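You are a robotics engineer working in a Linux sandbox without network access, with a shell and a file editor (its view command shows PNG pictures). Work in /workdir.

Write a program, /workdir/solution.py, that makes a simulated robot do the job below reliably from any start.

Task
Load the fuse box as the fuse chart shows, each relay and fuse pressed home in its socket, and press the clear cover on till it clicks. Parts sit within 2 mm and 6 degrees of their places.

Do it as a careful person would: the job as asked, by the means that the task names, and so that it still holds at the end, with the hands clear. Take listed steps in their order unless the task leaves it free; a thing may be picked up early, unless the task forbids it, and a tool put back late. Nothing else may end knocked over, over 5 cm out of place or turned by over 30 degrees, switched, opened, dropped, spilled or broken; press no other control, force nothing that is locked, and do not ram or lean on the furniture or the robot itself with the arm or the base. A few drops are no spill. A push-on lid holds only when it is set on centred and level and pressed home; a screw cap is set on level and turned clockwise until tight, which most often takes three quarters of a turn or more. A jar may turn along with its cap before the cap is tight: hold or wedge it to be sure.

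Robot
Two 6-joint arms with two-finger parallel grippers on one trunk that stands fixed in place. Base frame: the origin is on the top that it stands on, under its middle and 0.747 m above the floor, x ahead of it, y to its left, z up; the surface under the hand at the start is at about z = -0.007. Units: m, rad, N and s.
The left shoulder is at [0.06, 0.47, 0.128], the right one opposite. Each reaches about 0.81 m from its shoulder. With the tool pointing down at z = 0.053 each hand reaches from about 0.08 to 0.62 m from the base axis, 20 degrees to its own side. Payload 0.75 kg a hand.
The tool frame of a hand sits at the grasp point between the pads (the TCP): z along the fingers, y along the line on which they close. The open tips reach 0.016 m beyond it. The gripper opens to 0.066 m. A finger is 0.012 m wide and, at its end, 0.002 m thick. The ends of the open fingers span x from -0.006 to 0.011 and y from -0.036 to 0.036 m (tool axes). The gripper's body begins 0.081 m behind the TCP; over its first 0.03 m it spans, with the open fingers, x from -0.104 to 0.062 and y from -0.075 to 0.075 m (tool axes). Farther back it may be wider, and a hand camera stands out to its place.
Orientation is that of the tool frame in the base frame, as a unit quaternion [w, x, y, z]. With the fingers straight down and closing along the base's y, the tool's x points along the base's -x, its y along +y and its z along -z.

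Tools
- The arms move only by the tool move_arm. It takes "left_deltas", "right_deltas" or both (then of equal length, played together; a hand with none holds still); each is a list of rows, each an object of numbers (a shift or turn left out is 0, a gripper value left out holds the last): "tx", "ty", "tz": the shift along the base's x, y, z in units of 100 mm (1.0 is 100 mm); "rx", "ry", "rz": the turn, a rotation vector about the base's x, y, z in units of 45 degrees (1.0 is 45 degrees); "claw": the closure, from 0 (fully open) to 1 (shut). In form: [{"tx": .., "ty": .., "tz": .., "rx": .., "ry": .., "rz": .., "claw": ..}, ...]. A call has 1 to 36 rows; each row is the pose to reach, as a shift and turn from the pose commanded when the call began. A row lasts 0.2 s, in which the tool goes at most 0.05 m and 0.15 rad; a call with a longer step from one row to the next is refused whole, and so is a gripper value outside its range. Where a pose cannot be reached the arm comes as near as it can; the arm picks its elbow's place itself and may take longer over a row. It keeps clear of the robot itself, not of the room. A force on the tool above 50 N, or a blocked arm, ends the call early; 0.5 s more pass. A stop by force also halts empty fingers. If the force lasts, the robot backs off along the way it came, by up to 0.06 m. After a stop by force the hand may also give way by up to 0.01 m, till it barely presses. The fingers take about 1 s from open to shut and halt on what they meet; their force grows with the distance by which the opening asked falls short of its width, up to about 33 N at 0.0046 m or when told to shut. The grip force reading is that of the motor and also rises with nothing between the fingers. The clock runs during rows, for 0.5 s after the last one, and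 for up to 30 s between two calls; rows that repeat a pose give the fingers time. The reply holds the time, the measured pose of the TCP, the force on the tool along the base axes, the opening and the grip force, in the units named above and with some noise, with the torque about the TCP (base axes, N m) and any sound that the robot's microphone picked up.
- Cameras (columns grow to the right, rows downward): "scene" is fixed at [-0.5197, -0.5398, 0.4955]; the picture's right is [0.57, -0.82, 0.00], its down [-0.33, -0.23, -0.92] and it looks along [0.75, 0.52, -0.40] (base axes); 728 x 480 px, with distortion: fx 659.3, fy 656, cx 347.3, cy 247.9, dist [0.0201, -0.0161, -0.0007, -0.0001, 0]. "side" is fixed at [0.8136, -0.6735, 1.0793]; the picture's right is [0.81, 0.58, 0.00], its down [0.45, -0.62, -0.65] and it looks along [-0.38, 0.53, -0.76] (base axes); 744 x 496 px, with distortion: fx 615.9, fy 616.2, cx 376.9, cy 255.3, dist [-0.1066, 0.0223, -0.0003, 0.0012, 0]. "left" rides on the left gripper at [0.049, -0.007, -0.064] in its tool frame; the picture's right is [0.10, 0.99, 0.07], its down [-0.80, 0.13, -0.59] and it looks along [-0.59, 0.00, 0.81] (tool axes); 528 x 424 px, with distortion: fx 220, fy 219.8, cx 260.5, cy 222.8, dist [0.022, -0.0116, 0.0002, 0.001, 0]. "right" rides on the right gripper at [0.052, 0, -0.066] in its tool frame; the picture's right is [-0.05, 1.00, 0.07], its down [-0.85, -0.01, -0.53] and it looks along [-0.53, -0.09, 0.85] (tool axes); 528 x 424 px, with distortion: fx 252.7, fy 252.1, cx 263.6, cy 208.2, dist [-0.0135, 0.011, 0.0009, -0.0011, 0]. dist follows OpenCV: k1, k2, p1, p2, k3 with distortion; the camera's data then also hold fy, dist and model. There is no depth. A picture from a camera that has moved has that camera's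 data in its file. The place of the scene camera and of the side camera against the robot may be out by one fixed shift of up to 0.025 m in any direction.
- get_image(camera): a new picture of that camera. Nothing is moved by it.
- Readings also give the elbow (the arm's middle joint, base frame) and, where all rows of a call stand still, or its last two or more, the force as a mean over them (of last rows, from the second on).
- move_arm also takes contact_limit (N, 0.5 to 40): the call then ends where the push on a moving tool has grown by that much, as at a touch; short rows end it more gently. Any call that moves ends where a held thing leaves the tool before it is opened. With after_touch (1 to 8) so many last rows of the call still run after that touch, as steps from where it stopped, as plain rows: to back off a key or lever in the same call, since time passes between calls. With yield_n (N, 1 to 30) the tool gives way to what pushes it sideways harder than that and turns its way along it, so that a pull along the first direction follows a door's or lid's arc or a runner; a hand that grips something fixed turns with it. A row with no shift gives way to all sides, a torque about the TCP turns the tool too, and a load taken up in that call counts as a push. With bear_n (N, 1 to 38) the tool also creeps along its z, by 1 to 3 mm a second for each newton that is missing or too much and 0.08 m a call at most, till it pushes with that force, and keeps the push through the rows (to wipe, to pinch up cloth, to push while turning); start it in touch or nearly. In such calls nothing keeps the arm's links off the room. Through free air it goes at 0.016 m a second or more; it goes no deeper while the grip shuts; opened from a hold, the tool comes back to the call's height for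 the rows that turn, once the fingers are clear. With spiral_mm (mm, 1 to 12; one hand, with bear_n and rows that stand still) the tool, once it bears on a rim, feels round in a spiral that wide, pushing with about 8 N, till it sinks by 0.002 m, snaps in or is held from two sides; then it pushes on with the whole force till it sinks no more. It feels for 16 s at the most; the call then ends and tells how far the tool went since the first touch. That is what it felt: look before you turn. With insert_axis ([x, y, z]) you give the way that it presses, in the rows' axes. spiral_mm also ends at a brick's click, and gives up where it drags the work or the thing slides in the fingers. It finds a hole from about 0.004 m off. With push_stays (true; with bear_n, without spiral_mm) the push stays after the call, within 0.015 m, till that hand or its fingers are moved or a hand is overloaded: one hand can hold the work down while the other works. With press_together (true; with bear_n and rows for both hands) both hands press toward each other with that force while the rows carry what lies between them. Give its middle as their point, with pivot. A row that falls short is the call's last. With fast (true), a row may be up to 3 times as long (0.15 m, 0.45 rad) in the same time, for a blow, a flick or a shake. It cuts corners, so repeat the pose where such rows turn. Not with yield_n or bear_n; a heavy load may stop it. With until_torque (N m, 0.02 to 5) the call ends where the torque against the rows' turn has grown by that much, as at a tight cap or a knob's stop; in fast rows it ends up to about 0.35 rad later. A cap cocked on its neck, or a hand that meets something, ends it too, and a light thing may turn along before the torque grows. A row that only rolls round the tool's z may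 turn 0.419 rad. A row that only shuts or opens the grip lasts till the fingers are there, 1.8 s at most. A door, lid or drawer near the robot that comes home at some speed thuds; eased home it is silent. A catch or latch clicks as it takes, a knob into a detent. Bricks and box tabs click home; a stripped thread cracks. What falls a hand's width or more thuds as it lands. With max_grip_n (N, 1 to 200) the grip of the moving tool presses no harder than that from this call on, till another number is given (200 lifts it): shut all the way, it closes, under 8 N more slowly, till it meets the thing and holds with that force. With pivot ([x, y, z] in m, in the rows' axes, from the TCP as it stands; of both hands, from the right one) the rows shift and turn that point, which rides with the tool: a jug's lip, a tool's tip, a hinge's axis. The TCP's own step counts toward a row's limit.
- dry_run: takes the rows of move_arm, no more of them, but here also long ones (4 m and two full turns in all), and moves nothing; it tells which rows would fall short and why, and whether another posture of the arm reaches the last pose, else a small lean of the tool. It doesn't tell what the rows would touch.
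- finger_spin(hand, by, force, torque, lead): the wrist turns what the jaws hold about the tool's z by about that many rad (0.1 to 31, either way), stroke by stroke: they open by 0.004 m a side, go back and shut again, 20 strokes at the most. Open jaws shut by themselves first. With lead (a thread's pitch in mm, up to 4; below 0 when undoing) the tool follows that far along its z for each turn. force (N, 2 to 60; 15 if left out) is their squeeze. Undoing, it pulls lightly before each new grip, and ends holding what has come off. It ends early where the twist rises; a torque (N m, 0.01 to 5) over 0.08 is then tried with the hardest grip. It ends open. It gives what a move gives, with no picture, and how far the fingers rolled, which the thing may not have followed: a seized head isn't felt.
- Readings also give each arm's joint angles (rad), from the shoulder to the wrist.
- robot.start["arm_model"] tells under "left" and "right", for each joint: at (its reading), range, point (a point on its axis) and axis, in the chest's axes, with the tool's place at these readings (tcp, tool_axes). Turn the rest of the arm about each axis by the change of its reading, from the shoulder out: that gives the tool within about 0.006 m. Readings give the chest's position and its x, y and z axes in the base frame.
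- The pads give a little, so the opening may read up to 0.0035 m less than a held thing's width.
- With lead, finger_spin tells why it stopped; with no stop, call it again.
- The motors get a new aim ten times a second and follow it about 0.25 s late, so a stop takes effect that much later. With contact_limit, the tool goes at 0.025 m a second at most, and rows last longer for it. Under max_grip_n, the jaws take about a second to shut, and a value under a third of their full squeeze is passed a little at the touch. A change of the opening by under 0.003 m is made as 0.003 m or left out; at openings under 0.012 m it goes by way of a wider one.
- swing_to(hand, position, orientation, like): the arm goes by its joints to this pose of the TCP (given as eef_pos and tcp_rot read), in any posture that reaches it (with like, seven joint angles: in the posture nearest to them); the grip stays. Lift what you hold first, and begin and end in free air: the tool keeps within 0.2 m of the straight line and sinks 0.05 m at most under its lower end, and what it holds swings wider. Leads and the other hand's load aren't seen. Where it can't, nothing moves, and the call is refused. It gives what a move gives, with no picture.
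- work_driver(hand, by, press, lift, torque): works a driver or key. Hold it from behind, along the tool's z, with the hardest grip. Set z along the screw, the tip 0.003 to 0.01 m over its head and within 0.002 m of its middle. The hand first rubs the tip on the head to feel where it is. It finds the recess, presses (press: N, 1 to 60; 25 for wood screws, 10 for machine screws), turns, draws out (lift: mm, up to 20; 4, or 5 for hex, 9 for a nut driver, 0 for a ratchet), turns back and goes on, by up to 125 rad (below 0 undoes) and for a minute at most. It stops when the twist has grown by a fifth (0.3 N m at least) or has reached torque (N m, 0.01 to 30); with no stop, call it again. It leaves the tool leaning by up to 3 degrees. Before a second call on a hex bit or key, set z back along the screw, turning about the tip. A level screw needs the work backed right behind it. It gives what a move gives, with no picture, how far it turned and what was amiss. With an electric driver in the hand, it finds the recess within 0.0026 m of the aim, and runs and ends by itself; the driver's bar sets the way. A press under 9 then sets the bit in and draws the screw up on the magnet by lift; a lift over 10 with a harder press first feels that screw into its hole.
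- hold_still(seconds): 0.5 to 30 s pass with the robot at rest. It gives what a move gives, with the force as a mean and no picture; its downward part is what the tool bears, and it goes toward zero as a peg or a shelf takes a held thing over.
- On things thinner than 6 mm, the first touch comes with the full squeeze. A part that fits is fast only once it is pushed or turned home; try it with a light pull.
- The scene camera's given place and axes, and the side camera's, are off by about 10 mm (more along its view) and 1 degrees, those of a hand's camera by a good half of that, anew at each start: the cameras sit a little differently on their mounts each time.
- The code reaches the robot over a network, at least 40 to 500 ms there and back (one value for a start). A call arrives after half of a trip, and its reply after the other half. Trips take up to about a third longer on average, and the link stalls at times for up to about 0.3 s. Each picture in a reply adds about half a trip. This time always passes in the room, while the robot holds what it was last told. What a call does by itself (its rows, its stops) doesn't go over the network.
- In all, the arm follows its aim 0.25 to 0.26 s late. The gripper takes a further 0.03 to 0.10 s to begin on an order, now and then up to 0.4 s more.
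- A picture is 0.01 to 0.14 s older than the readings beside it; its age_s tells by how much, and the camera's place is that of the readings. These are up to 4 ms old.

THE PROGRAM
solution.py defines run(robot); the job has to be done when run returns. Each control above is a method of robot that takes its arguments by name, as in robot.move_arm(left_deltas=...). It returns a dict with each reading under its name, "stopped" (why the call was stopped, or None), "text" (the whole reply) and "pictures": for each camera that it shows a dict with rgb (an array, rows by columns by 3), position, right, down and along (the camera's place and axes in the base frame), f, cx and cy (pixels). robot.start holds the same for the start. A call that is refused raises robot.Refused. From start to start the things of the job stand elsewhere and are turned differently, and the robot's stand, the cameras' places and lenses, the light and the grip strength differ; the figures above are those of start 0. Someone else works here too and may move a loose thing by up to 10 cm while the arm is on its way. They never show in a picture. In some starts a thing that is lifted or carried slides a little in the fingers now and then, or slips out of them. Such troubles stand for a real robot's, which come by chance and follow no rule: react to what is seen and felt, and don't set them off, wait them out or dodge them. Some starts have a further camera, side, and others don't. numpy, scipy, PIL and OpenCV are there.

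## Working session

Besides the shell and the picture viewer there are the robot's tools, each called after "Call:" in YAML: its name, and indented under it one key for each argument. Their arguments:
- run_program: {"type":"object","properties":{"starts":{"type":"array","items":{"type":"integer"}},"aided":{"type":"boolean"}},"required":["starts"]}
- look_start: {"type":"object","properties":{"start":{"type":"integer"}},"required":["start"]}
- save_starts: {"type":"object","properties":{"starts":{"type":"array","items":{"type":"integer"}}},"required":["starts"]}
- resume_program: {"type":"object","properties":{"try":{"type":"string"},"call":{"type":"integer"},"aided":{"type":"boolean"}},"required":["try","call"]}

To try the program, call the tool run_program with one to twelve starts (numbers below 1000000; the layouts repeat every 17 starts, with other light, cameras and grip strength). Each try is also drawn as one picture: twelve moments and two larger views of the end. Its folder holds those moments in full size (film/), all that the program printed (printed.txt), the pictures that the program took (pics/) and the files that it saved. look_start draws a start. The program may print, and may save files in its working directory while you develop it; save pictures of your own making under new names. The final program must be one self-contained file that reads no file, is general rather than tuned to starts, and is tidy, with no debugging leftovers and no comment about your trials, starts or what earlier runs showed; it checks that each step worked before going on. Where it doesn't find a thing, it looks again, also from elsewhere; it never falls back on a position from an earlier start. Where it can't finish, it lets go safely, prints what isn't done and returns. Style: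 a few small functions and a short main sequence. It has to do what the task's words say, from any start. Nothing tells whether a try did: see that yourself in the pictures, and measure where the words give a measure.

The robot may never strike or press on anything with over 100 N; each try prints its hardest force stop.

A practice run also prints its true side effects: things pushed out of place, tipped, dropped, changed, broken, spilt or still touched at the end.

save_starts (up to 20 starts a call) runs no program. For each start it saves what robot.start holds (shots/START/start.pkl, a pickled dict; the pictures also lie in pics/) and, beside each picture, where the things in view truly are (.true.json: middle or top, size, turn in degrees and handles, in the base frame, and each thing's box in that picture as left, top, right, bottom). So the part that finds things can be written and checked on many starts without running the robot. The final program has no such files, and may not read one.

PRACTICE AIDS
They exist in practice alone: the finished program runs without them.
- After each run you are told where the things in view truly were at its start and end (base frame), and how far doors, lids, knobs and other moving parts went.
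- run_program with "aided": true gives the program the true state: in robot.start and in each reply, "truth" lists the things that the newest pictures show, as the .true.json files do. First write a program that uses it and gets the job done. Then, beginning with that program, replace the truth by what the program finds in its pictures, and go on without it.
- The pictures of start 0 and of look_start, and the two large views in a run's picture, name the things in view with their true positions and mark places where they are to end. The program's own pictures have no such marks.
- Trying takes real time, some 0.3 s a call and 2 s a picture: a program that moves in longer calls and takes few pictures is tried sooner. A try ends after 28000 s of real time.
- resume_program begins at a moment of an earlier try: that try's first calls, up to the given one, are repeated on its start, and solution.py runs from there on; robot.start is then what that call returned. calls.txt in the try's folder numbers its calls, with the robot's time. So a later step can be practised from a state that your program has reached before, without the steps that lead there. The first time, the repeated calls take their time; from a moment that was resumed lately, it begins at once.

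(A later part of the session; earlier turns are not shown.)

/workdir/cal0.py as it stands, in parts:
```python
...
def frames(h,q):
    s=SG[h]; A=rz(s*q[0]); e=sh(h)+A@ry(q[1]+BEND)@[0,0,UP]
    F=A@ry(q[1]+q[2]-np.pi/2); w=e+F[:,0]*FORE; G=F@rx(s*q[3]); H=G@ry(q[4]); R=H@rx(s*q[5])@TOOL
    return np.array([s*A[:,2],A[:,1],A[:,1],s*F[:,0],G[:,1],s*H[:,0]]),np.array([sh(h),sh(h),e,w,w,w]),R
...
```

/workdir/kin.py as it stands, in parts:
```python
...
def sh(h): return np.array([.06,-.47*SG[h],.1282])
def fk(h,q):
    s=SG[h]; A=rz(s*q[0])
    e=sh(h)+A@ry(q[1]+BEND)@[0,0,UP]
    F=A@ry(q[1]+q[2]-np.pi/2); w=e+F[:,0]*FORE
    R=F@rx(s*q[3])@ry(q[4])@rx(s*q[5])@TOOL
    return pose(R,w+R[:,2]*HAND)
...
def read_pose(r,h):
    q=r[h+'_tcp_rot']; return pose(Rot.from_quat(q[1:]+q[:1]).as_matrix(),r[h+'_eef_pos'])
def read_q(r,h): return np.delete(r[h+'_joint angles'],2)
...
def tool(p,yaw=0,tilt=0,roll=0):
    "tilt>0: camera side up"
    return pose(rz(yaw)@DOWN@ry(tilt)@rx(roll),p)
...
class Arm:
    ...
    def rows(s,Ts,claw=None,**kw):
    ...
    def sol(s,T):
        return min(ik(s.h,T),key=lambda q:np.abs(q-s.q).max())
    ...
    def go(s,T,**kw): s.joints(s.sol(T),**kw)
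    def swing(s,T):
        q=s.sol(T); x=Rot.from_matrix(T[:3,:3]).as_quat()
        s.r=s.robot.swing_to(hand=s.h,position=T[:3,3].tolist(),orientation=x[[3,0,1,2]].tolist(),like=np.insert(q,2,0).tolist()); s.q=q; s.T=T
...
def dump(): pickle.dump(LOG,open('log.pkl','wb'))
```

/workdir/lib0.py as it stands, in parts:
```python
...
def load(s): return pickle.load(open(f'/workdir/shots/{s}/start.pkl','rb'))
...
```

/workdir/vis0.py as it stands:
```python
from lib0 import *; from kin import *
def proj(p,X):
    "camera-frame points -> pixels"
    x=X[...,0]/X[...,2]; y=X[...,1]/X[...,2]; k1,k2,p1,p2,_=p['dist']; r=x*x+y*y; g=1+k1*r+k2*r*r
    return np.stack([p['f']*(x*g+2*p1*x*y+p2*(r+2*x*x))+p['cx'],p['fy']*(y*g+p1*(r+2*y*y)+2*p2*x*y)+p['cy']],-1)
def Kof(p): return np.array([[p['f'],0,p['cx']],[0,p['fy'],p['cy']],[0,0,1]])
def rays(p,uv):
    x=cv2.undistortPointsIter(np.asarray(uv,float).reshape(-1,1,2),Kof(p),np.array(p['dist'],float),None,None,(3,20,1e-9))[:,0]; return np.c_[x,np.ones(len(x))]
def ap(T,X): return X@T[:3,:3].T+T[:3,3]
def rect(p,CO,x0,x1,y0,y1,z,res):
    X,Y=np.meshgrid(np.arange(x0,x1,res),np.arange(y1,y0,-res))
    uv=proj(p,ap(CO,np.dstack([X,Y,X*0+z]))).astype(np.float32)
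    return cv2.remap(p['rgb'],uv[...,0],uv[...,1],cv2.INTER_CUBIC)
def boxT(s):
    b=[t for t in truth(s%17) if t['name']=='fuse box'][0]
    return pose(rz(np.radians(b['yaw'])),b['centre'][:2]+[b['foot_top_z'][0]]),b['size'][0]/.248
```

View /workdir/v/a.png

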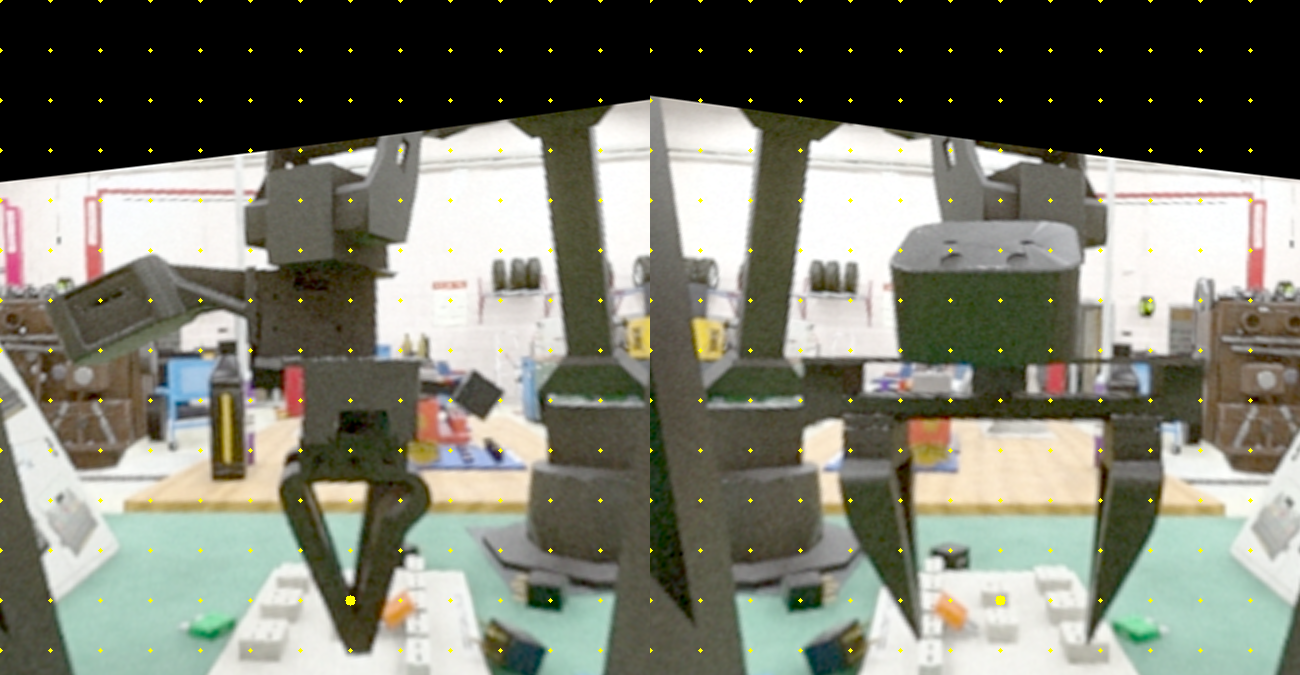

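```bash
cd /workdir
cat > rec.py <<'E'
import pickle, time, numpy as np, cv2
class Rec:
    "records every call and reply"
    def __init__(s,robot): s._r=robot; s.start=robot.start; s.Refused=robot.Refused; s.f=open('rec.pkl','wb'); s.n=0; s._w('start',{},robot.start); s.last=robot.start
    def _w(s,name,kw,r):
        if isinstance(r,dict): r={**r,'pictures':{c:{**p,'rgb':cv2.imencode('.png',p['rgb'])[1]} for c,p in r.get('pictures',{}).items()}}
        pickle.dump((name,kw,r),s.f); s.f.flush()
    def __getattr__(s,name):
        def f(**kw):
            s.n+=1
            try: r=getattr(s._r,name)(**kw)
            except s.Refused as e: s._w(name,kw,str(e)); raise
            s._w(name,kw,r); s.last=r; return r
        return f
def records(run):
    import glob
    f=open(sorted(glob.glob(f'/workdir/runs/{run}*/rec.pkl'))[0],'rb')
    while True:
        try: name,kw,r=pickle.load(f)
        except Exception: return
        if isinstance(r,dict):
            for p in r['pictures'].values(): p['rgb']=cv2.imdecode(p['rgb'],1)
        yield name,kw,r
E
cat > solution.py <<'E'
import sys; sys.path.insert(0,'/workdir')
from kin import *; from rec import Rec
def run(robot):
    robot=Rec(robot)
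    L=Arm(robot,'left'); R=Arm(robot,'right')
    R.swing(tool([.25,-.35,.25])); L.swing(tool([.25,.35,.25]))
    rng=np.random.default_rng(0)
    for T in (tool([.33,0,.12],0,-.78),tool([.3,.25,.1],0,.78)):
        L.go(T); q=L.q.copy()
        T2=T.copy(); T2[2,3]-=.01; d=np.sign(L.sol(T2)-q)
        for n in (1,3,6):
            for k in range(6):
                qt=q+rng.normal(0,.003,6)
                qs=[qt-d*.035]*2+[qt-d*.035*(1-(i+1)/n)**1.5 for i in range(n)]+[qt]
                L.rows([fk('left',x) for x in qs]); 
                robot._w('note',{},{'n':n,'q':qt,'d':d})
                if k>3: robot.hold_still(seconds=.5); robot._w('note',{},{'n':-n,'q':qt,'d':d})
        for k in range(8):
            qt=q+rng.normal(0,.003,6)
            L.rows([fk('left',qt+d*.03*a) for a in (-1,-1,.8,.8,-.62,-.62,.5,.5,-.4,-.4,.32,.32,-.25,-.25,0)]); robot._w('note',{},{'n':20,'q':qt,'d':d})
        for k in range(10):
            qt=q+rng.normal(0,.03,6)
            L.rows([fk('left',qt)]*2); robot._w('note',{},{'n':0,'q':qt,'d':d})
        L.q=qt
    L.go(tool([.153,.346,.12]))
    for z in (.08,.05,.04):
        r=L.rows([tool([.153,.346,z])]*2); print(r['left_eef_pos'],[t for t in r['text'].split('\n') if t[:5] not in('left_','right','chest')])
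    r=L.rows([tool([.153,.346,.08]),tool([.153,.346,.12]),tool([.13,.38,.12]),tool([.11,.41,.12])]); print(r['left_eef_pos'],r['stopped'],[t for t in r['text'].split('\n') if t[:5] not in('left_','right','chest')])
E
```

```text
(no output)
```

Call:
run_program:
  starts: [0,1]

```text
start 0: the program crashed; ended at 87 s after 39 calls; force stops 0; side effects: none; picture: runs/005_start0/film.png
truly, at the start (base frame, m): fuse box middle [0.303, 0.045, 0.013], turned -110.0 degrees; power relay middle [0.208, 0.276, 0.003], turned 134.0 degrees; micro relay middle [0.422, -0.018, 0.0], turned -89.0 degrees; power relay middle [0.425, 0.136, 0.003], turned 26.0 degrees; micro relay middle [0.196, 0.155, 0.0], turned 11.0 degrees; power relay middle [0.468, 0.316, 0.003], turned -171.0 degrees; large blade fuse middle [0.494, 0.246, -0.003], turned -131.0 degrees; large blade fuse middle [0.504, 0.175, -0.003], turned 146.0 degrees; large blade fuse middle [0.468, -0.002, -0.003], turned -17.0 degrees; large blade fuse middle [0.523, 0.435, -0.003], turned 147.0 degrees; large blade fuse middle [0.532, 0.33, -0.003], turned 55.0 degrees; small blade fuse middle [0.433, -0.264, -0.005], turned 66.0 degrees; small blade fuse middle [0.026, -0.137, -0.005], turned -36.0 degrees; small blade fuse middle [0.171, 0.03, -0.005], turned 79.0 degrees; small blade fuse middle [0.208, -0.364, -0.005], turned 174.0 degrees; small blade fuse middle [0.103, -0.042, -0.005], turned -105.0 degrees
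truly, at the end (base frame, m): fuse box middle [0.303, 0.045, 0.013], turned -110.0 degrees; power relay middle [0.208, 0.276, 0.003], turned 134.0 degrees; micro relay middle [0.422, -0.018, 0.0], turned -89.0 degrees; power relay middle [0.425, 0.136, 0.003], turned 26.0 degrees; micro relay middle [0.196, 0.155, 0.0], turned 11.0 degrees; power relay middle [0.468, 0.316, 0.003], turned -171.0 degrees; large blade fuse middle [0.494, 0.246, -0.003], turned -131.0 degrees; large blade fuse middle [0.504, 0.175, -0.003], turned 146.0 degrees; large blade fuse middle [0.468, -0.002, -0.003], turned -17.0 degrees; large blade fuse middle [0.523, 0.435, -0.003], turned 147.0 degrees; large blade fuse middle [0.532, 0.33, -0.003], turned 55.0 degrees; small blade fuse middle [0.433, -0.264, -0.005], turned 66.0 degrees; small blade fuse middle [0.026, -0.137, -0.005], turned -36.0 degrees; small blade fuse middle [0.171, 0.03, -0.005], turned 79.0 degrees; small blade fuse middle [0.208, -0.364, -0.005], turned 174.0 degrees; small blade fuse middle [0.103, -0.042, -0.005], turned -105.0 degrees
Traceback (most recent call last):
  File "solution.py", line 23, in run
    L.rows([fk('left',qt)]*2); robot._w('note',{},{'n':0,'q':qt,'d':d})
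    ~~~~~~^^^^^^^^^^^^^^^^^^^
  File "/workdir/kin.py", line 54, in rows
    s.r=s.robot.move_arm(**{s.h+'_deltas':rows},**kw); s.T=T
        ~~~~~~~~~~~~~~~~^^^^^^^^^^^^^^^^^^^^^^^^^^^^^
  File "/workdir/rec.py", line 11, in f
    try: r=getattr(s._r,name)(**kw)
           ~~~~~~~~~~~~~~~~~~^^^^^^
Refused: row 1 steps farther than a row can; nothing moved

start 1: the program crashed; ended at 79 s after 39 calls; force stops 0; side effects: none; picture: runs/005_start1/film.png
truly, at the start (base frame, m): fuse box middle [0.269, -0.03, 0.017], turned -81.0 degrees; power relay middle [0.187, 0.103, 0.007], turned -59.0 degrees; micro relay middle [0.441, 0.146, 0.004], turned -162.0 degrees; power relay middle [0.234, 0.338, 0.01], turned -141.0 degrees; micro relay middle [0.348, 0.209, 0.013], turned 120.0 degrees; power relay middle [0.454, 0.009, 0.007], turned 43.0 degrees; large blade fuse middle [0.317, 0.334, 0.01], turned -30.0 degrees; large blade fuse middle [0.221, 0.184, 0.01], turned -81.0 degrees; large blade fuse middle [0.186, 0.25, 0.005], turned -98.0 degrees; large blade fuse middle [0.317, 0.132, 0.01], turned 128.0 degrees; large blade fuse middle [0.414, 0.247, 0.001], turned 26.0 degrees; small blade fuse middle [0.077, -0.335, -0.001], turned -101.0 degrees; small blade fuse middle [0.24, -0.357, 0.009], turned 2.0 degrees; small blade fuse middle [0.313, -0.272, -0.001], turned 9.0 degrees; small blade fuse middle [0.37, -0.054, -0.001], turned -162.0 degrees; small blade fuse middle [0.261, -0.191, -0.001], turned -51.0 degrees
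truly, at the end (base frame, m): fuse box middle [0.269, -0.03, 0.017], turned -81.0 degrees; power relay middle [0.187, 0.103, 0.007], turned -59.0 degrees; micro relay middle [0.441, 0.146, 0.004], turned -162.0 degrees; power relay middle [0.234, 0.338, 0.01], turned -141.0 degrees; micro relay middle [0.348, 0.209, 0.013], turned 120.0 degrees; power relay middle [0.454, 0.009, 0.007], turned 43.0 degrees; large blade fuse middle [0.317, 0.334, 0.01], turned -30.0 degrees; large blade fuse middle [0.221, 0.184, 0.01], turned -81.0 degrees; large blade fuse middle [0.186, 0.25, 0.005], turned -98.0 degrees; large blade fuse middle [0.317, 0.132, 0.01], turned 128.0 degrees; large blade fuse middle [0.414, 0.247, 0.001], turned 26.0 degrees; small blade fuse middle [0.077, -0.335, -0.001], turned -101.0 degrees; small blade fuse middle [0.24, -0.357, 0.009], turned 2.0 degrees; small blade fuse middle [0.313, -0.272, -0.001], turned 9.0 degrees; small blade fuse middle [0.37, -0.054, -0.001], turned -162.0 degrees; small blade fuse middle [0.261, -0.191, -0.001], turned -51.0 degrees
Traceback (most recent call last):
  File "solution.py", line 23, in run
    L.rows([fk('left',qt)]*2); robot._w('note',{},{'n':0,'q':qt,'d':d})
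    ~~~~~~^^^^^^^^^^^^^^^^^^^
  File "/workdir/kin.py", line 54, in rows
    s.r=s.robot.move_arm(**{s.h+'_deltas':rows},**kw); s.T=T
        ~~~~~~~~~~~~~~~~^^^^^^^^^^^^^^^^^^^^^^^^^^^^^
  File "/workdir/rec.py", line 11, in f
    try: r=getattr(s._r,name)(**kw)
           ~~~~~~~~~~~~~~~~~~^^^^^^
Refused: row 1 steps farther than a row can; nothing moved
```

```bash
cd /workdir; cat > t.py <<'E'
from cal0 import *; from rec import *
np.set_printoptions(precision=1)
for run in ('005_start0','005_start1'):
    D=[]
    for name,kw,r in records(run):
        if name=='note':
            T=read_pose(last,'left'); q=min(ik('left',T),key=lambda x:abs(x-r['q']).max())
            ax,pt,_=frames('left',q); J=np.r_[np.cross(ax,T[:3,3]-pt).T,ax.T]
            D.append((r['n'],(r['q']-q)*1e3,(T[:3,3]-fk('left',r['q'])[:3,3])*1e3,J.T@np.r_[last['left_contact_force'],last['left_wrist_torque']],r['d']))
        last=r
    for H in (D[:len(D)//2],D[len(D)//2:]):
        print(run,H[0][4])
        for n in (1,-1,3,-3,6,-6,20,0):
            E=np.array([d[1] for d in H if d[0]==n]); P=np.array([d[2] for d in H if d[0]==n])
            print(n,E.mean(0),E.std(0),P.mean(0),P.std(0))
        E=np.array([d[1] for d in H]); Tq=np.array([d[3] for d in H])
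        print('range',E.min(0),E.max(0))
        F=np.array([np.polyfit(E[:,j]/1e3,Tq[:,j],1) for j in range(6)]); print('kp',F[:,0],'zero',-F[:,1]/F[:,0]*1e3,'res',np.array([np.std(Tq[:,j]-np.polyval(F[j],E[:,j]/1e3))/F[j,0]*1e3 for j in range(6)]))
E
python3 t.py
```

```text
005_start0 [ 0.  1.  1. -1. -1.  1.]
1 [  1.4 -10.2   0.3  -8.6   0.2   4.5] [3.7 2.1 4.  1.2 3.5 1.8] [-0.5  0.5 -6.4] [1.8 0.9 1.1]
-1 [ 1.2 -8.4 -1.8 -8.  -2.7  1.8] [2.8 0.1 4.3 1.1 0.4 3.8] [-0.6  1.4 -6. ] [1.5 0.3 1.3]
3 [ 2.2 -7.5 -1.1 -9.2  1.5  6. ] [3.8 1.9 3.1 1.8 2.7 3. ] [-0.3  0.7 -5.5] [1.7 1.  0.3]
-3 [  2.3 -10.3   4.1 -11.   -0.8   9.4] [3.2 1.7 1.3 1.5 2.5 1.4] [-0.1  0.1 -5.5] [1.2 0.7 0.2]
6 [  3.9 -10.9   5.7  -8.8  -2.8   6.9] [0. 0. 0. 0. 0. 0.] [ 1.1  0.5 -5. ] [0. 0. 0.]
-6 nan nan nan nan
20 nan nan nan nan
0 nan nan nan nan
range [ -5.3 -13.7  -6.1 -12.5  -3.6  -2. ] [ 6.3 -4.5  8.1 -6.6  5.8 10.8]
kp [ -9.9 -68.6 -63.2  66.8 -44.1  -5.5] zero [  4.9 -30.8 -17.7  -3.2  -3.4  -0.3] res [-33.   -6.3 -11.    3.3  -7.6  -7.8]
005_start0 [ 0.  1.  1. -1. -1.  1.]
1 nan nan nan nan
-1 nan nan nan nan
3 nan nan nan nan
-3 nan nan nan nan
6 [ -0.5  -8.7   0.6 -10.2  -1.6   3.5] [1.5 1.4 2.  0.8 1.8 1.3] [-1.5  0.2 -5.7] [0.7 0.5 0.3]
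-6 [  0.3  -9.1   1.4 -10.2  -3.3   4.7] [0.7 1.9 2.2 1.1 0.5 1.1] [-1.1  0.6 -5.6] [0.3 0.2 0.5]
20 [  0.9 -21.1  -8.8  -7.5  -1.1   3.7] [3.2 3.2 3.5 3.  2.4 3.6] [ -1.2   2.9 -14.8] [1.5 1.2 0.9]
0 [  1.2 -19.9  -6.   -6.7  -1.8   6.6] [ 4.6  4.9 12.5  0.5  3.9 10.3] [ -0.7   2.4 -13.1] [1.6 3.  5. ]
range [ -5.  -25.5 -23.3 -11.3  -5.9  -2. ] [ 6.2 -7.1  5.7 -2.6  3.4 21.1]
kp [-143.1 -155.1 -122.8   12.9  -63.3   -6.2] zero [  1.4 -18.   -6.1  -4.5  -1.6  -2.6] res [ -4.   -4.1 -10.4  30.1 -14.2  -6. ]
005_start1 [ 0.  1.  1. -1. -1.  1.]
1 [ 1.  -9.2 -4.  -6.5 -1.   2.4] [4.  3.  6.4 1.9 4.4 3.3] [-0.7  1.6 -6.9] [1.9 1.1 0.5]
-1 [  0.3  -5.8 -12.5  -4.3   3.9  -1.1] [2.4 1.  0.3 1.6 0.2 0.8] [-1.2  2.3 -7.6] [1.3 0.7 0.4]
3 [ 1.8 -9.2  0.1 -9.5 -2.8  7.3] [3.1 1.5 2.6 1.5 3.2 3.3] [-0.4  1.2 -6. ] [1.4 1.1 0.3]
-3 [ 3.2 -7.8 -2.5 -9.5 -2.   6.4] [2.9 0.9 1.7 2.4 3.9 2.1] [ 0.1  2.  -6.1] [1.2 1.2 0.2]
6 [ 3.  -6.7 -8.8 -3.5  2.3 -0.3] [0. 0. 0. 0. 0. 0.] [ 0.4  2.5 -6.8] [0. 0. 0.]
-6 nan nan nan nan
20 nan nan nan nan
0 nan nan nan nan
range [ -6.1 -12.4 -13.8 -11.9  -6.8  -2.4] [ 6.2 -4.8  4.4 -2.6  5.6 11.6]
kp [-56.7 -21.1   4.    1.7  -8.9   0.3] zero [  0.6 -85.2 276.1 243.7  -1.  213.3] res [ -4.6 -14.1  68.8  52.1 -13.2  73. ]
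005_start1 [ 0.  1.  1. -1. -1.  1.]
1 nan nan nan nan
-1 nan nan nan nan
3 nan nan nan nan
-3 nan nan nan nan
6 [-0.8 -8.8 -3.4 -7.4 -0.9  1.3] [1.8 1.5 3.1 4.  1.6 2.4] [-1.6  0.9 -6.7] [0.7 0.4 0.9]
-6 [  0.4  -8.7  -1.7 -11.8  -1.2   3.6] [0.3 1.  0.1 1.3 2.  1. ] [-1.5  0.9 -6.6] [0.3 0.3 0.6]
20 [ -0.5 -21.7  -7.1  -6.9  -2.7   1.3] [3.3 2.2 4.6 2.1 3.4 2.8] [ -1.7   2.4 -14.5] [1.7 1.  1.5]
0 [  1.2 -18.1 -12.9  -5.9   0.8  -1. ] [ 4.3 10.1  6.3  1.8  1.4  7.1] [ -1.    3.6 -14.2] [1.7 1.9 4.6]
range [ -5.7 -27.  -17.9 -13.2  -8.2  -9.4] [ 6.5 -4.  -0.5 -1.8  3.6  8. ]
kp [-170.1  -93.7 -120.7   28.9  -12.9   -5.9] zero [ -0.5 -18.1  -7.8  -6.2  -0.1   0.4] res [ -3.   -6.9  -7.4  10.2 -58.3  -7.8]/workdir/t.py:15: RuntimeWarning: Mean of empty slice.
  print(n,E.mean(0),E.std(0),P.mean(0),P.std(0))
numpy/_core/_methods.py:144: RuntimeWarning: invalid value encountered in scalar divide
  ret = ret.dtype.type(ret / rcount)
numpy/_core/_methods.py:222: RuntimeWarning: Degrees of freedom <= 0 for slice
  ret = _var(a, axis=axis, dtype=dtype, out=out, ddof=ddof,
numpy/_core/_methods.py:180: RuntimeWarning: invalid value encountered in divide
  arrmean = um.true_divide(arrmean, div, out=arrmean,
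numpy/_core/_methods.py:214: RuntimeWarning: invalid value encountered in scalar divide
  ret = ret.dtype.type(ret / rcount)
```

```bash
cd /workdir; cat > t.py <<'E'
from cal0 import *; from rec import *
np.set_printoptions(precision=1,formatter={'float':lambda x:'%5.1f'%x})
for run in ('005_start0',):
    for name,kw,r in records(run):
        if name=='note':
            T=read_pose(last,'left'); q=min(ik('left',T),key=lambda x:abs(x-r['q']).max())
            ax,pt,_=frames('left',q); J=np.r_[np.cross(ax,T[:3,3]-pt).T,ax.T]
            if r['n']==1 and 'q0' not in dir(): q0=r['q']
            print('%2d'%r['n'],last['time'],(r['q']-q0)*1e3,(r['q']-q)*1e3,J.T@np.r_[last['left_contact_force'],last['left_wrist_torque']]*10)
        last=r
print(q0)
E
python3 t.py
```

```text
 1 8.7 [  0.0   0.0   0.0   0.0   0.0   0.0] [  2.8 -12.6  -1.4  -9.1   4.2   5.5] [  1.9 -10.8  -5.8  -1.6   0.0  -0.4]
 1 10.3 [  3.5   3.2  -4.0  -4.1  -0.3  -1.0] [  5.3  -8.5  -2.5  -7.4   4.9   4.3] [  5.0 -14.9 -12.6  -3.0  -2.6  -0.4]
 1 11.9 [ -7.4  -0.3  -5.7  -2.5  -0.0  -2.0] [ -5.3  -8.8  -1.3  -7.7   1.5   3.9] [  5.6 -18.0 -17.8  -5.2  -5.1  -0.8]
 1 13.5 [  0.9   3.5  -2.3   3.8  -0.4  -0.0] [  3.2 -13.7   8.1 -10.6  -3.5   6.6] [  1.9 -15.8 -13.4  -4.1  -2.2  -0.3]
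 1 15.1 [  2.3   0.7  -4.2  -3.1   0.2  -0.4] [  4.1  -8.3   2.5  -9.0  -2.3   5.6] [ -4.0 -18.6 -14.5  -6.3  -1.3  -0.5]
-1 16.4 [  2.3   0.7  -4.2  -3.1   0.2  -0.4] [  4.1  -8.3   2.5  -9.0  -2.3   5.6] [ -1.6 -16.7 -12.7  -5.1  -0.9  -0.6]
 1 18.0 [ -3.4  -0.2  -2.4   1.3   2.3  -0.0] [ -1.8  -9.3  -3.7  -7.4  -3.6   1.0] [ -4.5  -5.4   4.9   1.3   6.1   0.5]
-1 19.4 [ -3.4  -0.2  -2.4   1.3   2.3  -0.0] [ -1.6  -8.6  -6.1  -6.9  -3.1  -2.0] [ -5.0  -6.3   7.9   1.9   8.9   0.5]
 3 21.4 [ -2.3   0.0   0.4   4.2  -2.2   3.5] [ -0.4  -4.5  -5.7  -6.6   5.8   6.5] [  2.9 -15.0 -15.9  -4.9  -4.7  -0.5]
 3 23.4 [  3.7   2.7  -1.1  -1.3   6.0   4.8] [  5.7  -8.2  -1.0  -9.8   0.7   5.8] [  2.0 -14.2 -13.4  -3.7  -3.3   0.4]
 3 25.4 [  5.0   4.3  -0.8  -3.9   1.6   0.9] [  6.3  -6.0  -4.1  -8.4   3.5   1.8] [ -1.5 -25.0 -19.4  -7.8  -2.3  -0.6]
 3 27.5 [ -4.2   1.6  -0.6   1.8  -1.9  -3.1] [ -3.4  -7.6  -0.8  -9.0  -3.0   2.9] [  3.3 -16.1 -15.7  -4.9  -4.3  -0.7]
 3 29.4 [ -1.7  -3.1   3.3  -1.8   2.6  -1.9] [ -0.7 -10.3   2.4  -8.9   0.2   8.1] [ -1.9 -11.5  -8.1  -3.5  -1.2  -0.7]
-3 30.8 [ -1.7  -3.1   3.3  -1.8   2.6  -1.9] [ -0.8 -12.0   5.4  -9.5  -3.3   8.0] [  0.7 -11.8  -8.4  -2.7  -1.7  -0.9]
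 3 32.8 [  4.4   4.4  -0.0  -6.9   1.8   1.0] [  5.5  -8.6   2.8 -12.5   1.7  10.8] [ -2.9 -17.2 -15.2  -6.3  -2.8  -0.7]
-3 34.1 [  4.4   4.4  -0.0  -6.9   1.8   1.0] [  5.5  -8.6   2.8 -12.5   1.7  10.8] [ -0.7 -18.2 -16.9  -5.9  -3.7  -0.1]
 6 36.8 [  2.6  -1.5   3.5  -4.3  -0.4   1.7] [  3.9 -10.9   5.7  -8.8  -2.8   6.9] [  4.0 -17.3 -17.0  -4.3  -4.7   0.4]
 6 39.4 [ -0.2   6.4  -1.4  -2.2   0.5  -4.4] [  0.8  -8.4   0.2  -9.8  -0.1   3.1] [  2.9 -21.8 -17.6  -5.5  -3.0  -0.5]
 6 42.0 [ -4.2   2.3  -0.2   3.6  -0.7   4.0] [ -3.3  -9.4   2.0 -10.1  -2.6   3.0] [  7.0 -19.6 -14.7  -3.9  -2.2  -0.6]
 6 44.6 [ -1.2   5.1  -3.2  -2.5   2.4   2.0] [ -0.5  -7.7  -1.9 -10.6   1.1   1.8] [  4.8 -18.6 -14.7  -4.0  -2.4  -0.4]
 6 47.3 [  0.1  -1.4  -5.9  -4.5   3.1   1.9] [  1.0 -11.0   3.6 -11.3  -3.8   3.7] [  7.0 -15.8 -11.6  -2.6  -2.0  -0.3]
-6 48.6 [  0.1  -1.4  -5.9  -4.5   3.1   1.9] [  1.0 -11.0   3.6 -11.3  -3.8   3.7] [  0.1 -10.6  -9.0  -3.2  -1.3  -0.5]
 6 51.3 [ -0.9  -2.8   0.7  -4.2  -0.5   0.8] [ -0.5  -7.1  -0.8  -9.1  -2.8   5.8] [  3.6 -17.0 -13.9  -4.5  -2.5  -0.6]
-6 52.6 [ -0.9  -2.8   0.7  -4.2  -0.5   0.8] [ -0.5  -7.1  -0.8  -9.1  -2.8   5.8] [  5.2 -18.4 -16.1  -5.0  -3.8  -1.1]
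20 56.5 [ -7.1   1.6  -3.7   0.0   1.4  -0.5] [ -3.0 -17.4  -9.7 -11.0  -1.0   9.9] [ -5.3   7.3  21.4   5.6  12.6  -0.6]
20 60.2 [  1.7  -1.9   2.3   1.9   4.1   2.4] [  3.5 -17.6 -11.9  -8.3  -5.0   2.1] [ -5.4  11.9  26.0   7.2  14.9   0.5]
20 64.1 [  2.0   2.9  -1.7  -4.6   1.2  -3.4] [  4.1 -25.5  -0.7 -10.2  -4.4   9.5] [  5.0   5.1  -0.4   1.2  -3.0  -0.4]
20 68.0 [ -4.6   1.2  -3.6  -3.4  -1.5  -0.3] [ -2.7 -25.5  -7.1  -8.0  -1.5   4.3] [  8.6   6.9 -10.4  -0.8 -11.6  -0.6]
20 71.7 [  0.7   4.4  -2.0   2.8   5.8   2.4] [  1.5 -21.3  -9.5  -9.2  -0.9   1.9] [ -1.8   6.6   5.8   1.3   2.1  -0.7]
20 75.5 [ -7.5   4.1  -0.9   1.0   2.7   0.1] [ -3.4 -23.0  -7.9  -2.7  -0.1   1.5] [  3.0   1.8  -7.2  -2.3  -6.1  -1.0]
20 79.3 [  0.6  -0.7  -7.6  -0.6  -0.8   2.2] [  4.6 -21.2 -12.1  -2.6   1.5   0.1] [  1.2   6.1  -7.2  -1.9  -7.8  -0.3]
20 83.1 [ -1.2   0.6  -4.5  -1.8   1.6  -5.5] [  2.3 -17.4 -11.7  -7.8   2.5   0.6] [ -3.1   2.7   3.3   0.9   2.1   0.2]
 0 84.3 [  8.6  -2.8 -37.5 -72.3  17.0 -10.0] [  6.2 -21.2 -23.3  -6.9   3.4   0.6] [-10.1  11.0  19.2   5.5   9.8   0.1]
 0 85.6 [-16.3  -6.7  52.6  -1.8   4.2 -45.7] [ -5.0 -25.1   5.7  -6.0  -2.9  -2.0] [ 17.2   5.2 -17.5  -1.7 -16.7   0.4]
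 0 86.8 [ 49.0  27.9  30.1   1.1  29.1  10.0] [  2.4 -13.4  -0.5  -7.2  -5.9  21.1] [-15.2   6.4  31.0   4.7  21.3  -1.4]
[  1.3   0.5   1.4  -0.8   1.2   1.6]
```

```bash
cd /workdir; cat > solution.py <<'E'
import sys; sys.path.insert(0,'/workdir')
from kin import *; from rec import Rec
def run(robot):
    robot=Rec(robot)
    L=Arm(robot,'left'); R=Arm(robot,'right')
    R.swing(tool([.25,-.35,.25])); L.swing(tool([.25,.35,.25]))
    T=tool([.33,0,.12],0,-.78)
    L.go(T); q=L.q.copy()
    for j,st in enumerate((.0007,.001,.0015,.0015,.0015)):
        for d in [1]*18+[-1]*26:
            q[j]+=d*st
            L.rows([fk('left',q)]); robot._w('note',{},{'j':j,'q':q})
    L.q=q
    L.go(tool([.153,.346,.12]))
    for z in (.08,.05,.04):
        r=L.rows([tool([.153,.346,z])]*2); print(r['left_eef_pos'],[t for t in r['text'].split('\n') if t[:5] not in('left_','right','chest')])
    r=L.rows([tool([.153,.346,.08]),tool([.153,.346,.12]),tool([.13,.38,.12]),tool([.11,.41,.12])]); print(r['left_eef_pos'],r['stopped'],[t for t in r['text'].split('\n') if t[:5] not in('left_','right','chest')])
E
```

```text
(no output)
```

Call:
run_program:
  starts: [0]
  aided: true

```text
start 0: the program ran to its end; ended at 238 s after 228 calls; force stops 0; side effects: none; picture: runs/006_start0/film.png
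truly, at the start (base frame, m): fuse box middle [0.303, 0.045, 0.013], turned -110.0 degrees; power relay middle [0.208, 0.276, 0.003], turned 134.0 degrees; micro relay middle [0.422, -0.018, 0.0], turned -89.0 degrees; power relay middle [0.425, 0.136, 0.003], turned 26.0 degrees; micro relay middle [0.196, 0.155, 0.0], turned 11.0 degrees; power relay middle [0.468, 0.316, 0.003], turned -171.0 degrees; large blade fuse middle [0.494, 0.246, -0.003], turned -131.0 degrees; large blade fuse middle [0.504, 0.175, -0.003], turned 146.0 degrees; large blade fuse middle [0.468, -0.002, -0.003], turned -17.0 degrees; large blade fuse middle [0.523, 0.435, -0.003], turned 147.0 degrees; large blade fuse middle [0.532, 0.33, -0.003], turned 55.0 degrees; small blade fuse middle [0.433, -0.264, -0.005], turned 66.0 degrees; small blade fuse middle [0.026, -0.137, -0.005], turned -36.0 degrees; small blade fuse middle [0.171, 0.03, -0.005], turned 79.0 degrees; small blade fuse middle [0.208, -0.364, -0.005], turned 174.0 degrees; small blade fuse middle [0.103, -0.042, -0.005], turned -105.0 degrees
truly, at the end (base frame, m): fuse box middle [0.303, 0.045, 0.013], turned -110.0 degrees; power relay middle [0.208, 0.276, 0.003], turned 134.0 degrees; micro relay middle [0.422, -0.018, 0.0], turned -89.0 degrees; power relay middle [0.425, 0.136, 0.003], turned 26.0 degrees; micro relay middle [0.196, 0.155, 0.0], turned 11.0 degrees; power relay middle [0.468, 0.316, 0.003], turned -171.0 degrees; large blade fuse middle [0.494, 0.246, -0.003], turned -131.0 degrees; large blade fuse middle [0.504, 0.175, -0.003], turned 146.0 degrees; large blade fuse middle [0.468, -0.002, -0.003], turned -17.0 degrees; large blade fuse middle [0.523, 0.435, -0.003], turned 147.0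 degrees; large blade fuse middle [0.532, 0.33, -0.003], turned 55.0 degrees; small blade fuse middle [0.433, -0.264, -0.005], turned 66.0 degrees; small blade fuse middle [0.026, -0.137, -0.005], turned -36.0 degrees; small blade fuse middle [0.171, 0.03, -0.005], turned 79.0 degrees; small blade fuse middle [0.208, -0.364, -0.005], turned 174.0 degrees; small blade fuse middle [0.103, -0.042, -0.005], turned -105.0 degrees
[0.1534, 0.3461, 0.083] ['time: 234.6', "left joints allow a turn about the tool's z of: [2.094, 0.0]"]
[0.1533, 0.3462, 0.0828] ['time: 235.6', "left hand out of reach, approached as far as the arm can: row 1 (row 1: the arm would meet the robot's body; short by 0.031 m and 0.0 rad)", "left joints allow a turn about the tool's z of: [2.094, 0.0]"]
[0.1533, 0.3462, 0.0828] ['time: 236.7', "left hand out of reach, approached as far as the arm can: row 1 (row 1: the arm would meet the robot's body; short by 0.011 m and 0.0 rad)", "left joints allow a turn about the tool's z of: [2.094, 0.0]"]
[0.1086, 0.4082, 0.162] None ['time: 238.2', "left joints allow a turn about the tool's z of: [3.84, -2.094]"]
```

```bash
cd /workdir; cat > t.py <<'E'
from cal0 import *; from rec import *
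np.set_printoptions(precision=1,linewidth=400,formatter={'float':lambda x:'%.1f'%x})
D=[]
for name,kw,r in records('006'):
    if name=='note': D.append((r['j'],r['q'],np.array(last['left_eef_pos']),read_q(last,'left'),np.array(last['left_contact_force'])))
    last=r
for j in range(5):
    H=[d for d in D if d[0]==j]; ax,pt,_=frames('left',H[0][1]); v=np.cross(ax[j],H[0][2]-pt[j]); n=np.linalg.norm(v)
    print(j,'lever',n,'step mm',(H[1][1]-H[0][1])[j]*n*1e3)
    P=np.array([d[2]-H[0][2] for d in H])*1e3
    print(' along',P@v/n); print(' other',np.linalg.norm(P-np.outer(P@v/n,v/n),axis=1)); print(' lag',np.array([d[1][j]-d[3][j] for d in H])*1e3)
    print(' F',np.polyfit([d[1][j]*n*1e3-p for d,p in zip(H,P@v/n)],np.array([d[4] for d in H]),1)[0],v/n)
E
python3 t.py
```

```text
0 lever 0.5376620220919458 step mm 0.3763634154643206
 along [0.0 -0.1 -0.1 -0.2 -0.2 0.9 0.8 1.2 1.2 1.7 1.7 2.2 2.2 2.2 2.9 3.0 3.0 3.8 3.8 3.8 3.8 3.9 3.9 3.9 3.9 3.9 3.9 3.9 3.9 4.1 4.1 4.1 4.3 4.3 3.8 3.6 3.6 3.6 3.6 3.4 3.4 3.0 3.0 1.7]
 other [0.0 0.5 0.5 1.5 1.7 1.5 2.3 2.1 2.1 2.3 2.3 2.5 2.5 2.5 2.3 2.4 2.4 2.5 2.5 2.5 2.5 2.4 2.4 2.4 2.3 2.3 2.3 2.3 2.3 2.4 2.4 2.4 2.5 2.5 2.5 1.9 1.9 1.9 1.9 2.0 2.0 2.1 2.1 2.2]
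 lag [3.7 4.4 5.1 5.8 6.5 4.2 4.9 5.6 6.3 7.0 7.7 6.4 7.1 7.8 8.5 9.2 9.9 8.6 7.9 7.2 6.5 5.8 5.1 4.4 3.7 3.0 2.3 1.6 0.9 0.2 -0.5 -1.2 -1.9 -2.6 -3.3 -4.0 -4.7 -5.4 -6.1 -6.8 -7.5 -8.2 -8.9 -5.6]
 F [-0.0 0.8 -0.1] [-0.9 -0.5 0.0]
1 lever 0.5226938213507988 step mm 0.5226938213507993
 along [0.0 -0.0 -0.0 0.2 0.2 0.1 1.6 2.4 2.4 2.5 3.2 3.2 3.5 3.5 3.7 7.3 7.3 7.9 7.9 7.6 7.6 7.5 6.9 6.8 6.8 6.8 6.8 6.8 7.1 7.1 7.1 7.1 7.1 6.6 6.6 6.6 6.8 6.8 6.7 6.6 6.6 6.6 6.3 6.3]
 other [0.0 0.3 0.3 0.4 0.4 0.4 0.5 0.3 0.3 0.3 0.1 0.1 0.4 0.4 0.7 1.0 1.0 1.4 1.3 1.4 1.4 1.4 1.2 0.2 0.3 0.3 0.5 0.5 0.6 0.6 0.5 0.4 0.4 0.6 0.6 0.6 0.6 0.6 0.8 0.7 0.7 0.7 0.5 0.5]
 lag [-12.4 -11.4 -10.4 -9.4 -8.4 -7.4 -8.4 -8.4 -7.4 -6.4 -7.4 -6.4 -5.4 -4.4 -3.4 -9.4 -8.4 -9.4 -10.4 -11.4 -12.4 -13.4 -14.4 -15.4 -16.4 -17.4 -18.4 -19.4 -20.4 -21.4 -22.4 -23.4 -24.4 -25.4 -26.4 -27.4 -28.4 -29.4 -30.4 -31.4 -32.4 -33.4 -34.4 -35.4]
 F [-0.3 0.9 0.3] [-0.0 0.0 -1.0]
2 lever 0.4109901514164664 step mm 0.616485227124723
 along [0.0 0.0 -0.4 -0.7 -0.5 -0.2 0.7 1.6 1.0 1.0 2.7 2.7 4.0 4.1 4.4 4.5 5.6 5.6 5.6 5.2 5.2 5.2 5.1 5.1 5.1 4.9 4.8 5.0 5.0 4.0 2.9 2.6 2.6 1.8 0.4 0.1 0.1 0.1 -1.1 -1.2 -1.2 -2.8 -2.4 -4.3]
 other [0.0 0.0 0.3 0.3 0.2 0.1 0.7 1.6 1.0 1.0 0.7 0.7 1.2 1.0 0.4 0.4 2.2 2.3 2.3 1.7 1.7 1.7 1.6 1.6 1.6 0.8 0.9 1.2 1.2 1.4 1.5 1.1 1.1 1.4 1.8 1.5 1.5 1.5 1.7 1.6 1.6 1.5 2.3 2.7]
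 lag [-7.1 -5.6 -4.1 -4.6 -3.1 -2.6 -7.1 -6.6 -5.1 -3.6 -8.1 -6.6 -6.1 -4.6 -5.1 -3.6 -2.1 -0.6 -2.1 -3.6 -5.1 -6.6 -8.1 -9.6 -11.1 -12.6 -14.1 -15.6 -17.1 -16.6 -15.1 -16.6 -18.1 -17.6 -14.1 -15.6 -17.1 -18.6 -16.1 -17.6 -19.1 -20.6 -22.1 -18.6]
 F [0.5 -1.8 0.4] [-0.2 0.6 -0.8]
3 lever 0.1957594924478529 step mm 0.2936392386717688
 along [0.0 0.5 0.6 0.6 0.6 1.6 1.6 1.6 1.6 1.6 2.3 2.3 2.3 2.3 2.3 2.3 3.8 3.9 3.9 3.9 3.9 3.9 3.9 2.7 2.6 2.6 2.6 2.6 1.0 1.1 1.0 1.0 1.0 1.0 -0.4 -0.4 -0.5 -0.5 -1.9 -1.9 -1.9 -1.9 -1.9 -1.9]
 other [0.0 0.7 0.9 0.9 0.9 1.2 1.2 1.2 1.2 1.2 1.0 1.0 1.0 1.0 1.0 1.0 1.0 1.1 1.1 1.5 1.6 1.6 1.6 2.0 2.0 2.0 2.0 2.0 2.4 2.5 2.5 2.5 2.5 2.2 1.5 1.5 1.4 1.4 1.6 1.6 1.6 1.6 1.6 1.6]
 lag [-3.4 -3.9 -3.4 -1.9 -0.4 -2.9 -1.4 0.1 -0.4 1.1 -7.4 -5.9 -4.4 -2.9 -1.4 0.1 -7.4 -5.9 -7.4 -8.9 -10.4 -11.9 -13.4 -7.9 -9.4 -10.9 -12.4 -13.9 -6.4 -5.9 -7.4 -8.9 -10.4 -11.9 -6.4 -7.9 -8.4 -9.9 -4.4 -5.9 -7.4 -8.9 -10.4 -11.9]
 F [-0.6 3.0 -0.2] [-0.8 -0.0 -0.6]
4 lever 0.21077514809820416 step mm 0.3161627221473182
 along [0.0 0.0 0.2 0.7 0.7 0.7 0.7 2.8 3.0 3.0 3.0 3.0 3.0 3.0 4.9 4.9 4.9 4.9 4.9 4.9 5.1 3.9 3.9 3.9 3.6 3.5 3.5 2.7 2.7 2.7 1.7 1.7 1.7 0.9 0.8 0.8 -0.1 -0.1 -0.1 -0.6 -0.8 -0.8 -2.3 -1.9]
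 other [0.0 0.0 0.7 0.7 0.7 0.9 0.9 1.1 1.1 1.1 1.2 1.2 1.2 1.2 1.6 1.6 1.8 1.8 1.8 1.8 1.8 1.7 1.7 1.7 1.9 1.9 1.9 1.8 1.8 1.8 2.1 2.1 2.1 1.9 1.9 1.9 2.2 2.2 2.2 2.2 2.2 2.2 2.4 2.2]
 lag [3.3 4.8 6.3 3.8 5.3 6.8 8.3 0.8 1.3 2.8 4.3 5.8 7.3 8.8 1.3 2.8 4.3 5.8 4.3 2.8 -0.7 1.8 0.3 -1.2 0.3 0.8 -0.7 0.8 -0.7 -2.2 2.3 0.8 -0.7 0.8 -0.7 -2.2 0.3 -1.2 -2.7 -1.2 -2.7 -4.2 3.3 -0.2]
 F [0.8 -2.9 -0.1] [0.0 1.0 0.0]
```

```bash
cd /workdir
cat > solution.py <<'E'
import sys; sys.path.insert(0,'/workdir')
from kin import *; from rec import Rec
def run(robot):
    robot=Rec(robot)
    L=Arm(robot,'left'); R=Arm(robot,'right')
    R.swing(tool([.25,-.35,.25])); L.swing(tool([.25,.35,.25]))
    L.go(tool([.33,0,.15],0,-.78)); L.go(tool([.33,0,.12],0,-.78)); q=L.q.copy()
    b=np.array([.028,.0,.032,0,0,0])
    for sgn in (1,-1):
      for n,prof in enumerate(([1,1,0,0],[1,1,.5,0,0],[1,1,.35,.2,.1,0,0],[1,0])):
        for k in range(8):
            L.rows([fk('left',q-sgn*b*a) for a in prof]); robot._w('note',{},{'n':(sgn,n),'q':q})
    for k in range(8):
        L.rows([fk('left',q-b*a-np.array([0,.05,0,0,0,0])) for a in [1,1,.5,0,0]]); robot._w('note',{},{'n':'up','q':q})
        L.rows([fk('left',q-np.array([0,.05,0,0,0,0])*a) for a in [.7,.4,.3,.2,.2]]); robot._w('note',{},{'n':'mid','q':q})
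        L.rows([fk('left',q-np.array([0,.05,0,0,0,0])*a) for a in [.15,.1,.05,0,0]]); robot._w('note',{},{'n':'down','q':q})
E
cat > t.py <<'E'
from cal0 import *; from rec import *
np.set_printoptions(precision=1,linewidth=400,formatter={'float':lambda x:'%.1f'%x})
for run in ('007_start0','007_start1'):
  D={}
  for name,kw,r in records(run):
    if name=='note':
        c=lambda p:np.array([np.arctan2(p[1],p[0])*.54,np.linalg.norm(p),p[2]])*1e3
        D.setdefault(r['n'],[]).append(c(last['left_eef_pos']-sh('left'))-c(fk('left',r['q'])[:3,3]-sh('left')))
    last=r
  for n,v in D.items(): v=np.array(v); print(n,'tan',v[:,0],'rad',v[:,1],'z',v[:,2])
E
```

```text
(no output)
```

Call:
run_program:
  starts: [0,1]
  aided: true

```text
start 0: the program ran to its end; ended at 162 s after 92 calls; force stops 0; side effects: none; picture: runs/007_start0/film.png
truly, at the start (base frame, m): fuse box middle [0.303, 0.045, 0.013], turned -110.0 degrees; power relay middle [0.208, 0.276, 0.003], turned 134.0 degrees; micro relay middle [0.422, -0.018, 0.0], turned -89.0 degrees; power relay middle [0.425, 0.136, 0.003], turned 26.0 degrees; micro relay middle [0.196, 0.155, 0.0], turned 11.0 degrees; power relay middle [0.468, 0.316, 0.003], turned -171.0 degrees; large blade fuse middle [0.494, 0.246, -0.003], turned -131.0 degrees; large blade fuse middle [0.504, 0.175, -0.003], turned 146.0 degrees; large blade fuse middle [0.468, -0.002, -0.003], turned -17.0 degrees; large blade fuse middle [0.523, 0.435, -0.003], turned 147.0 degrees; large blade fuse middle [0.532, 0.33, -0.003], turned 55.0 degrees; small blade fuse middle [0.433, -0.264, -0.005], turned 66.0 degrees; small blade fuse middle [0.026, -0.137, -0.005], turned -36.0 degrees; small blade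 fuse middle [0.171, 0.03, -0.005], turned 79.0 degrees; small blade fuse middle [0.208, -0.364, -0.005], turned 174.0 degrees; small blade fuse middle [0.103, -0.042, -0.005], turned -105.0 degrees
truly, at the end (base frame, m): fuse box middle [0.303, 0.045, 0.013], turned -110.0 degrees; power relay middle [0.208, 0.276, 0.003], turned 134.0 degrees; micro relay middle [0.422, -0.018, 0.0], turned -89.0 degrees; power relay middle [0.425, 0.136, 0.003], turned 26.0 degrees; micro relay middle [0.196, 0.155, 0.0], turned 11.0 degrees; power relay middle [0.468, 0.316, 0.003], turned -171.0 degrees; large blade fuse middle [0.494, 0.246, -0.003], turned -131.0 degrees; large blade fuse middle [0.504, 0.175, -0.003], turned 146.0 degrees; large blade fuse middle [0.468, -0.002, -0.003], turned -17.0 degrees; large blade fuse middle [0.523, 0.435, -0.003], turned 147.0 degrees; large blade fuse middle [0.532, 0.33, -0.003], turned 55.0 degrees; small blade fuse middle [0.433, -0.264, -0.005], turned 66.0 degrees; small blade fuse middle [0.026, -0.137, -0.005], turned -36.0 degrees; small blade fuse middle [0.171, 0.03, -0.005], turned 79.0 degrees; small blade fuse middle [0.208, -0.364, -0.005], turned 174.0 degrees; small blade fuse middle [0.103, -0.042, -0.005], turned -105.0 degrees

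start 1: the program ran to its end; ended at 144 s after 92 calls; force stops 0; side effects: none; picture: runs/007_start1/film.png
truly, at the start (base frame, m): fuse box middle [0.269, -0.03, 0.017], turned -81.0 degrees; power relay middle [0.187, 0.103, 0.007], turned -59.0 degrees; micro relay middle [0.441, 0.146, 0.004], turned -162.0 degrees; power relay middle [0.234, 0.338, 0.01], turned -141.0 degrees; micro relay middle [0.348, 0.209, 0.013], turned 120.0 degrees; power relay middle [0.454, 0.009, 0.007], turned 43.0 degrees; large blade fuse middle [0.317, 0.334, 0.01], turned -30.0 degrees; large blade fuse middle [0.221, 0.184, 0.01], turned -81.0 degrees; large blade fuse middle [0.186, 0.25, 0.005], turned -98.0 degrees; large blade fuse middle [0.317, 0.132, 0.01], turned 128.0 degrees; large blade fuse middle [0.414, 0.247, 0.001], turned 26.0 degrees; small blade fuse middle [0.077, -0.335, -0.001], turned -101.0 degrees; small blade fuse middle [0.24, -0.357, 0.009], turned 2.0 degrees; small blade fuse middle [0.313, -0.272, -0.001], turned 9.0 degrees; small blade fuse middle [0.37, -0.054, -0.001], turned -162.0 degrees; small blade fuse middle [0.261, -0.191, -0.001], turned -51.0 degrees
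truly, at the end (base frame, m): fuse box middle [0.269, -0.03, 0.017], turned -81.0 degrees; power relay middle [0.187, 0.103, 0.007], turned -59.0 degrees; micro relay middle [0.441, 0.146, 0.004], turned -162.0 degrees; power relay middle [0.234, 0.338, 0.01], turned -141.0 degrees; micro relay middle [0.348, 0.209, 0.013], turned 120.0 degrees; power relay middle [0.454, 0.009, 0.007], turned 43.0 degrees; large blade fuse middle [0.317, 0.334, 0.01], turned -30.0 degrees; large blade fuse middle [0.221, 0.184, 0.01], turned -81.0 degrees; large blade fuse middle [0.186, 0.25, 0.005], turned -98.0 degrees; large blade fuse middle [0.317, 0.132, 0.01], turned 128.0 degrees; large blade fuse middle [0.414, 0.247, 0.001], turned 26.0 degrees; small blade fuse middle [0.077, -0.335, -0.001], turned -101.0 degrees; small blade fuse middle [0.24, -0.357, 0.009], turned 2.0 degrees; small blade fuse middle [0.313, -0.272, -0.001], turned 9.0 degrees; small blade fuse middle [0.37, -0.054, -0.001], turned -162.0 degrees; small blade fuse middle [0.261, -0.191, -0.001], turned -51.0 degrees
```

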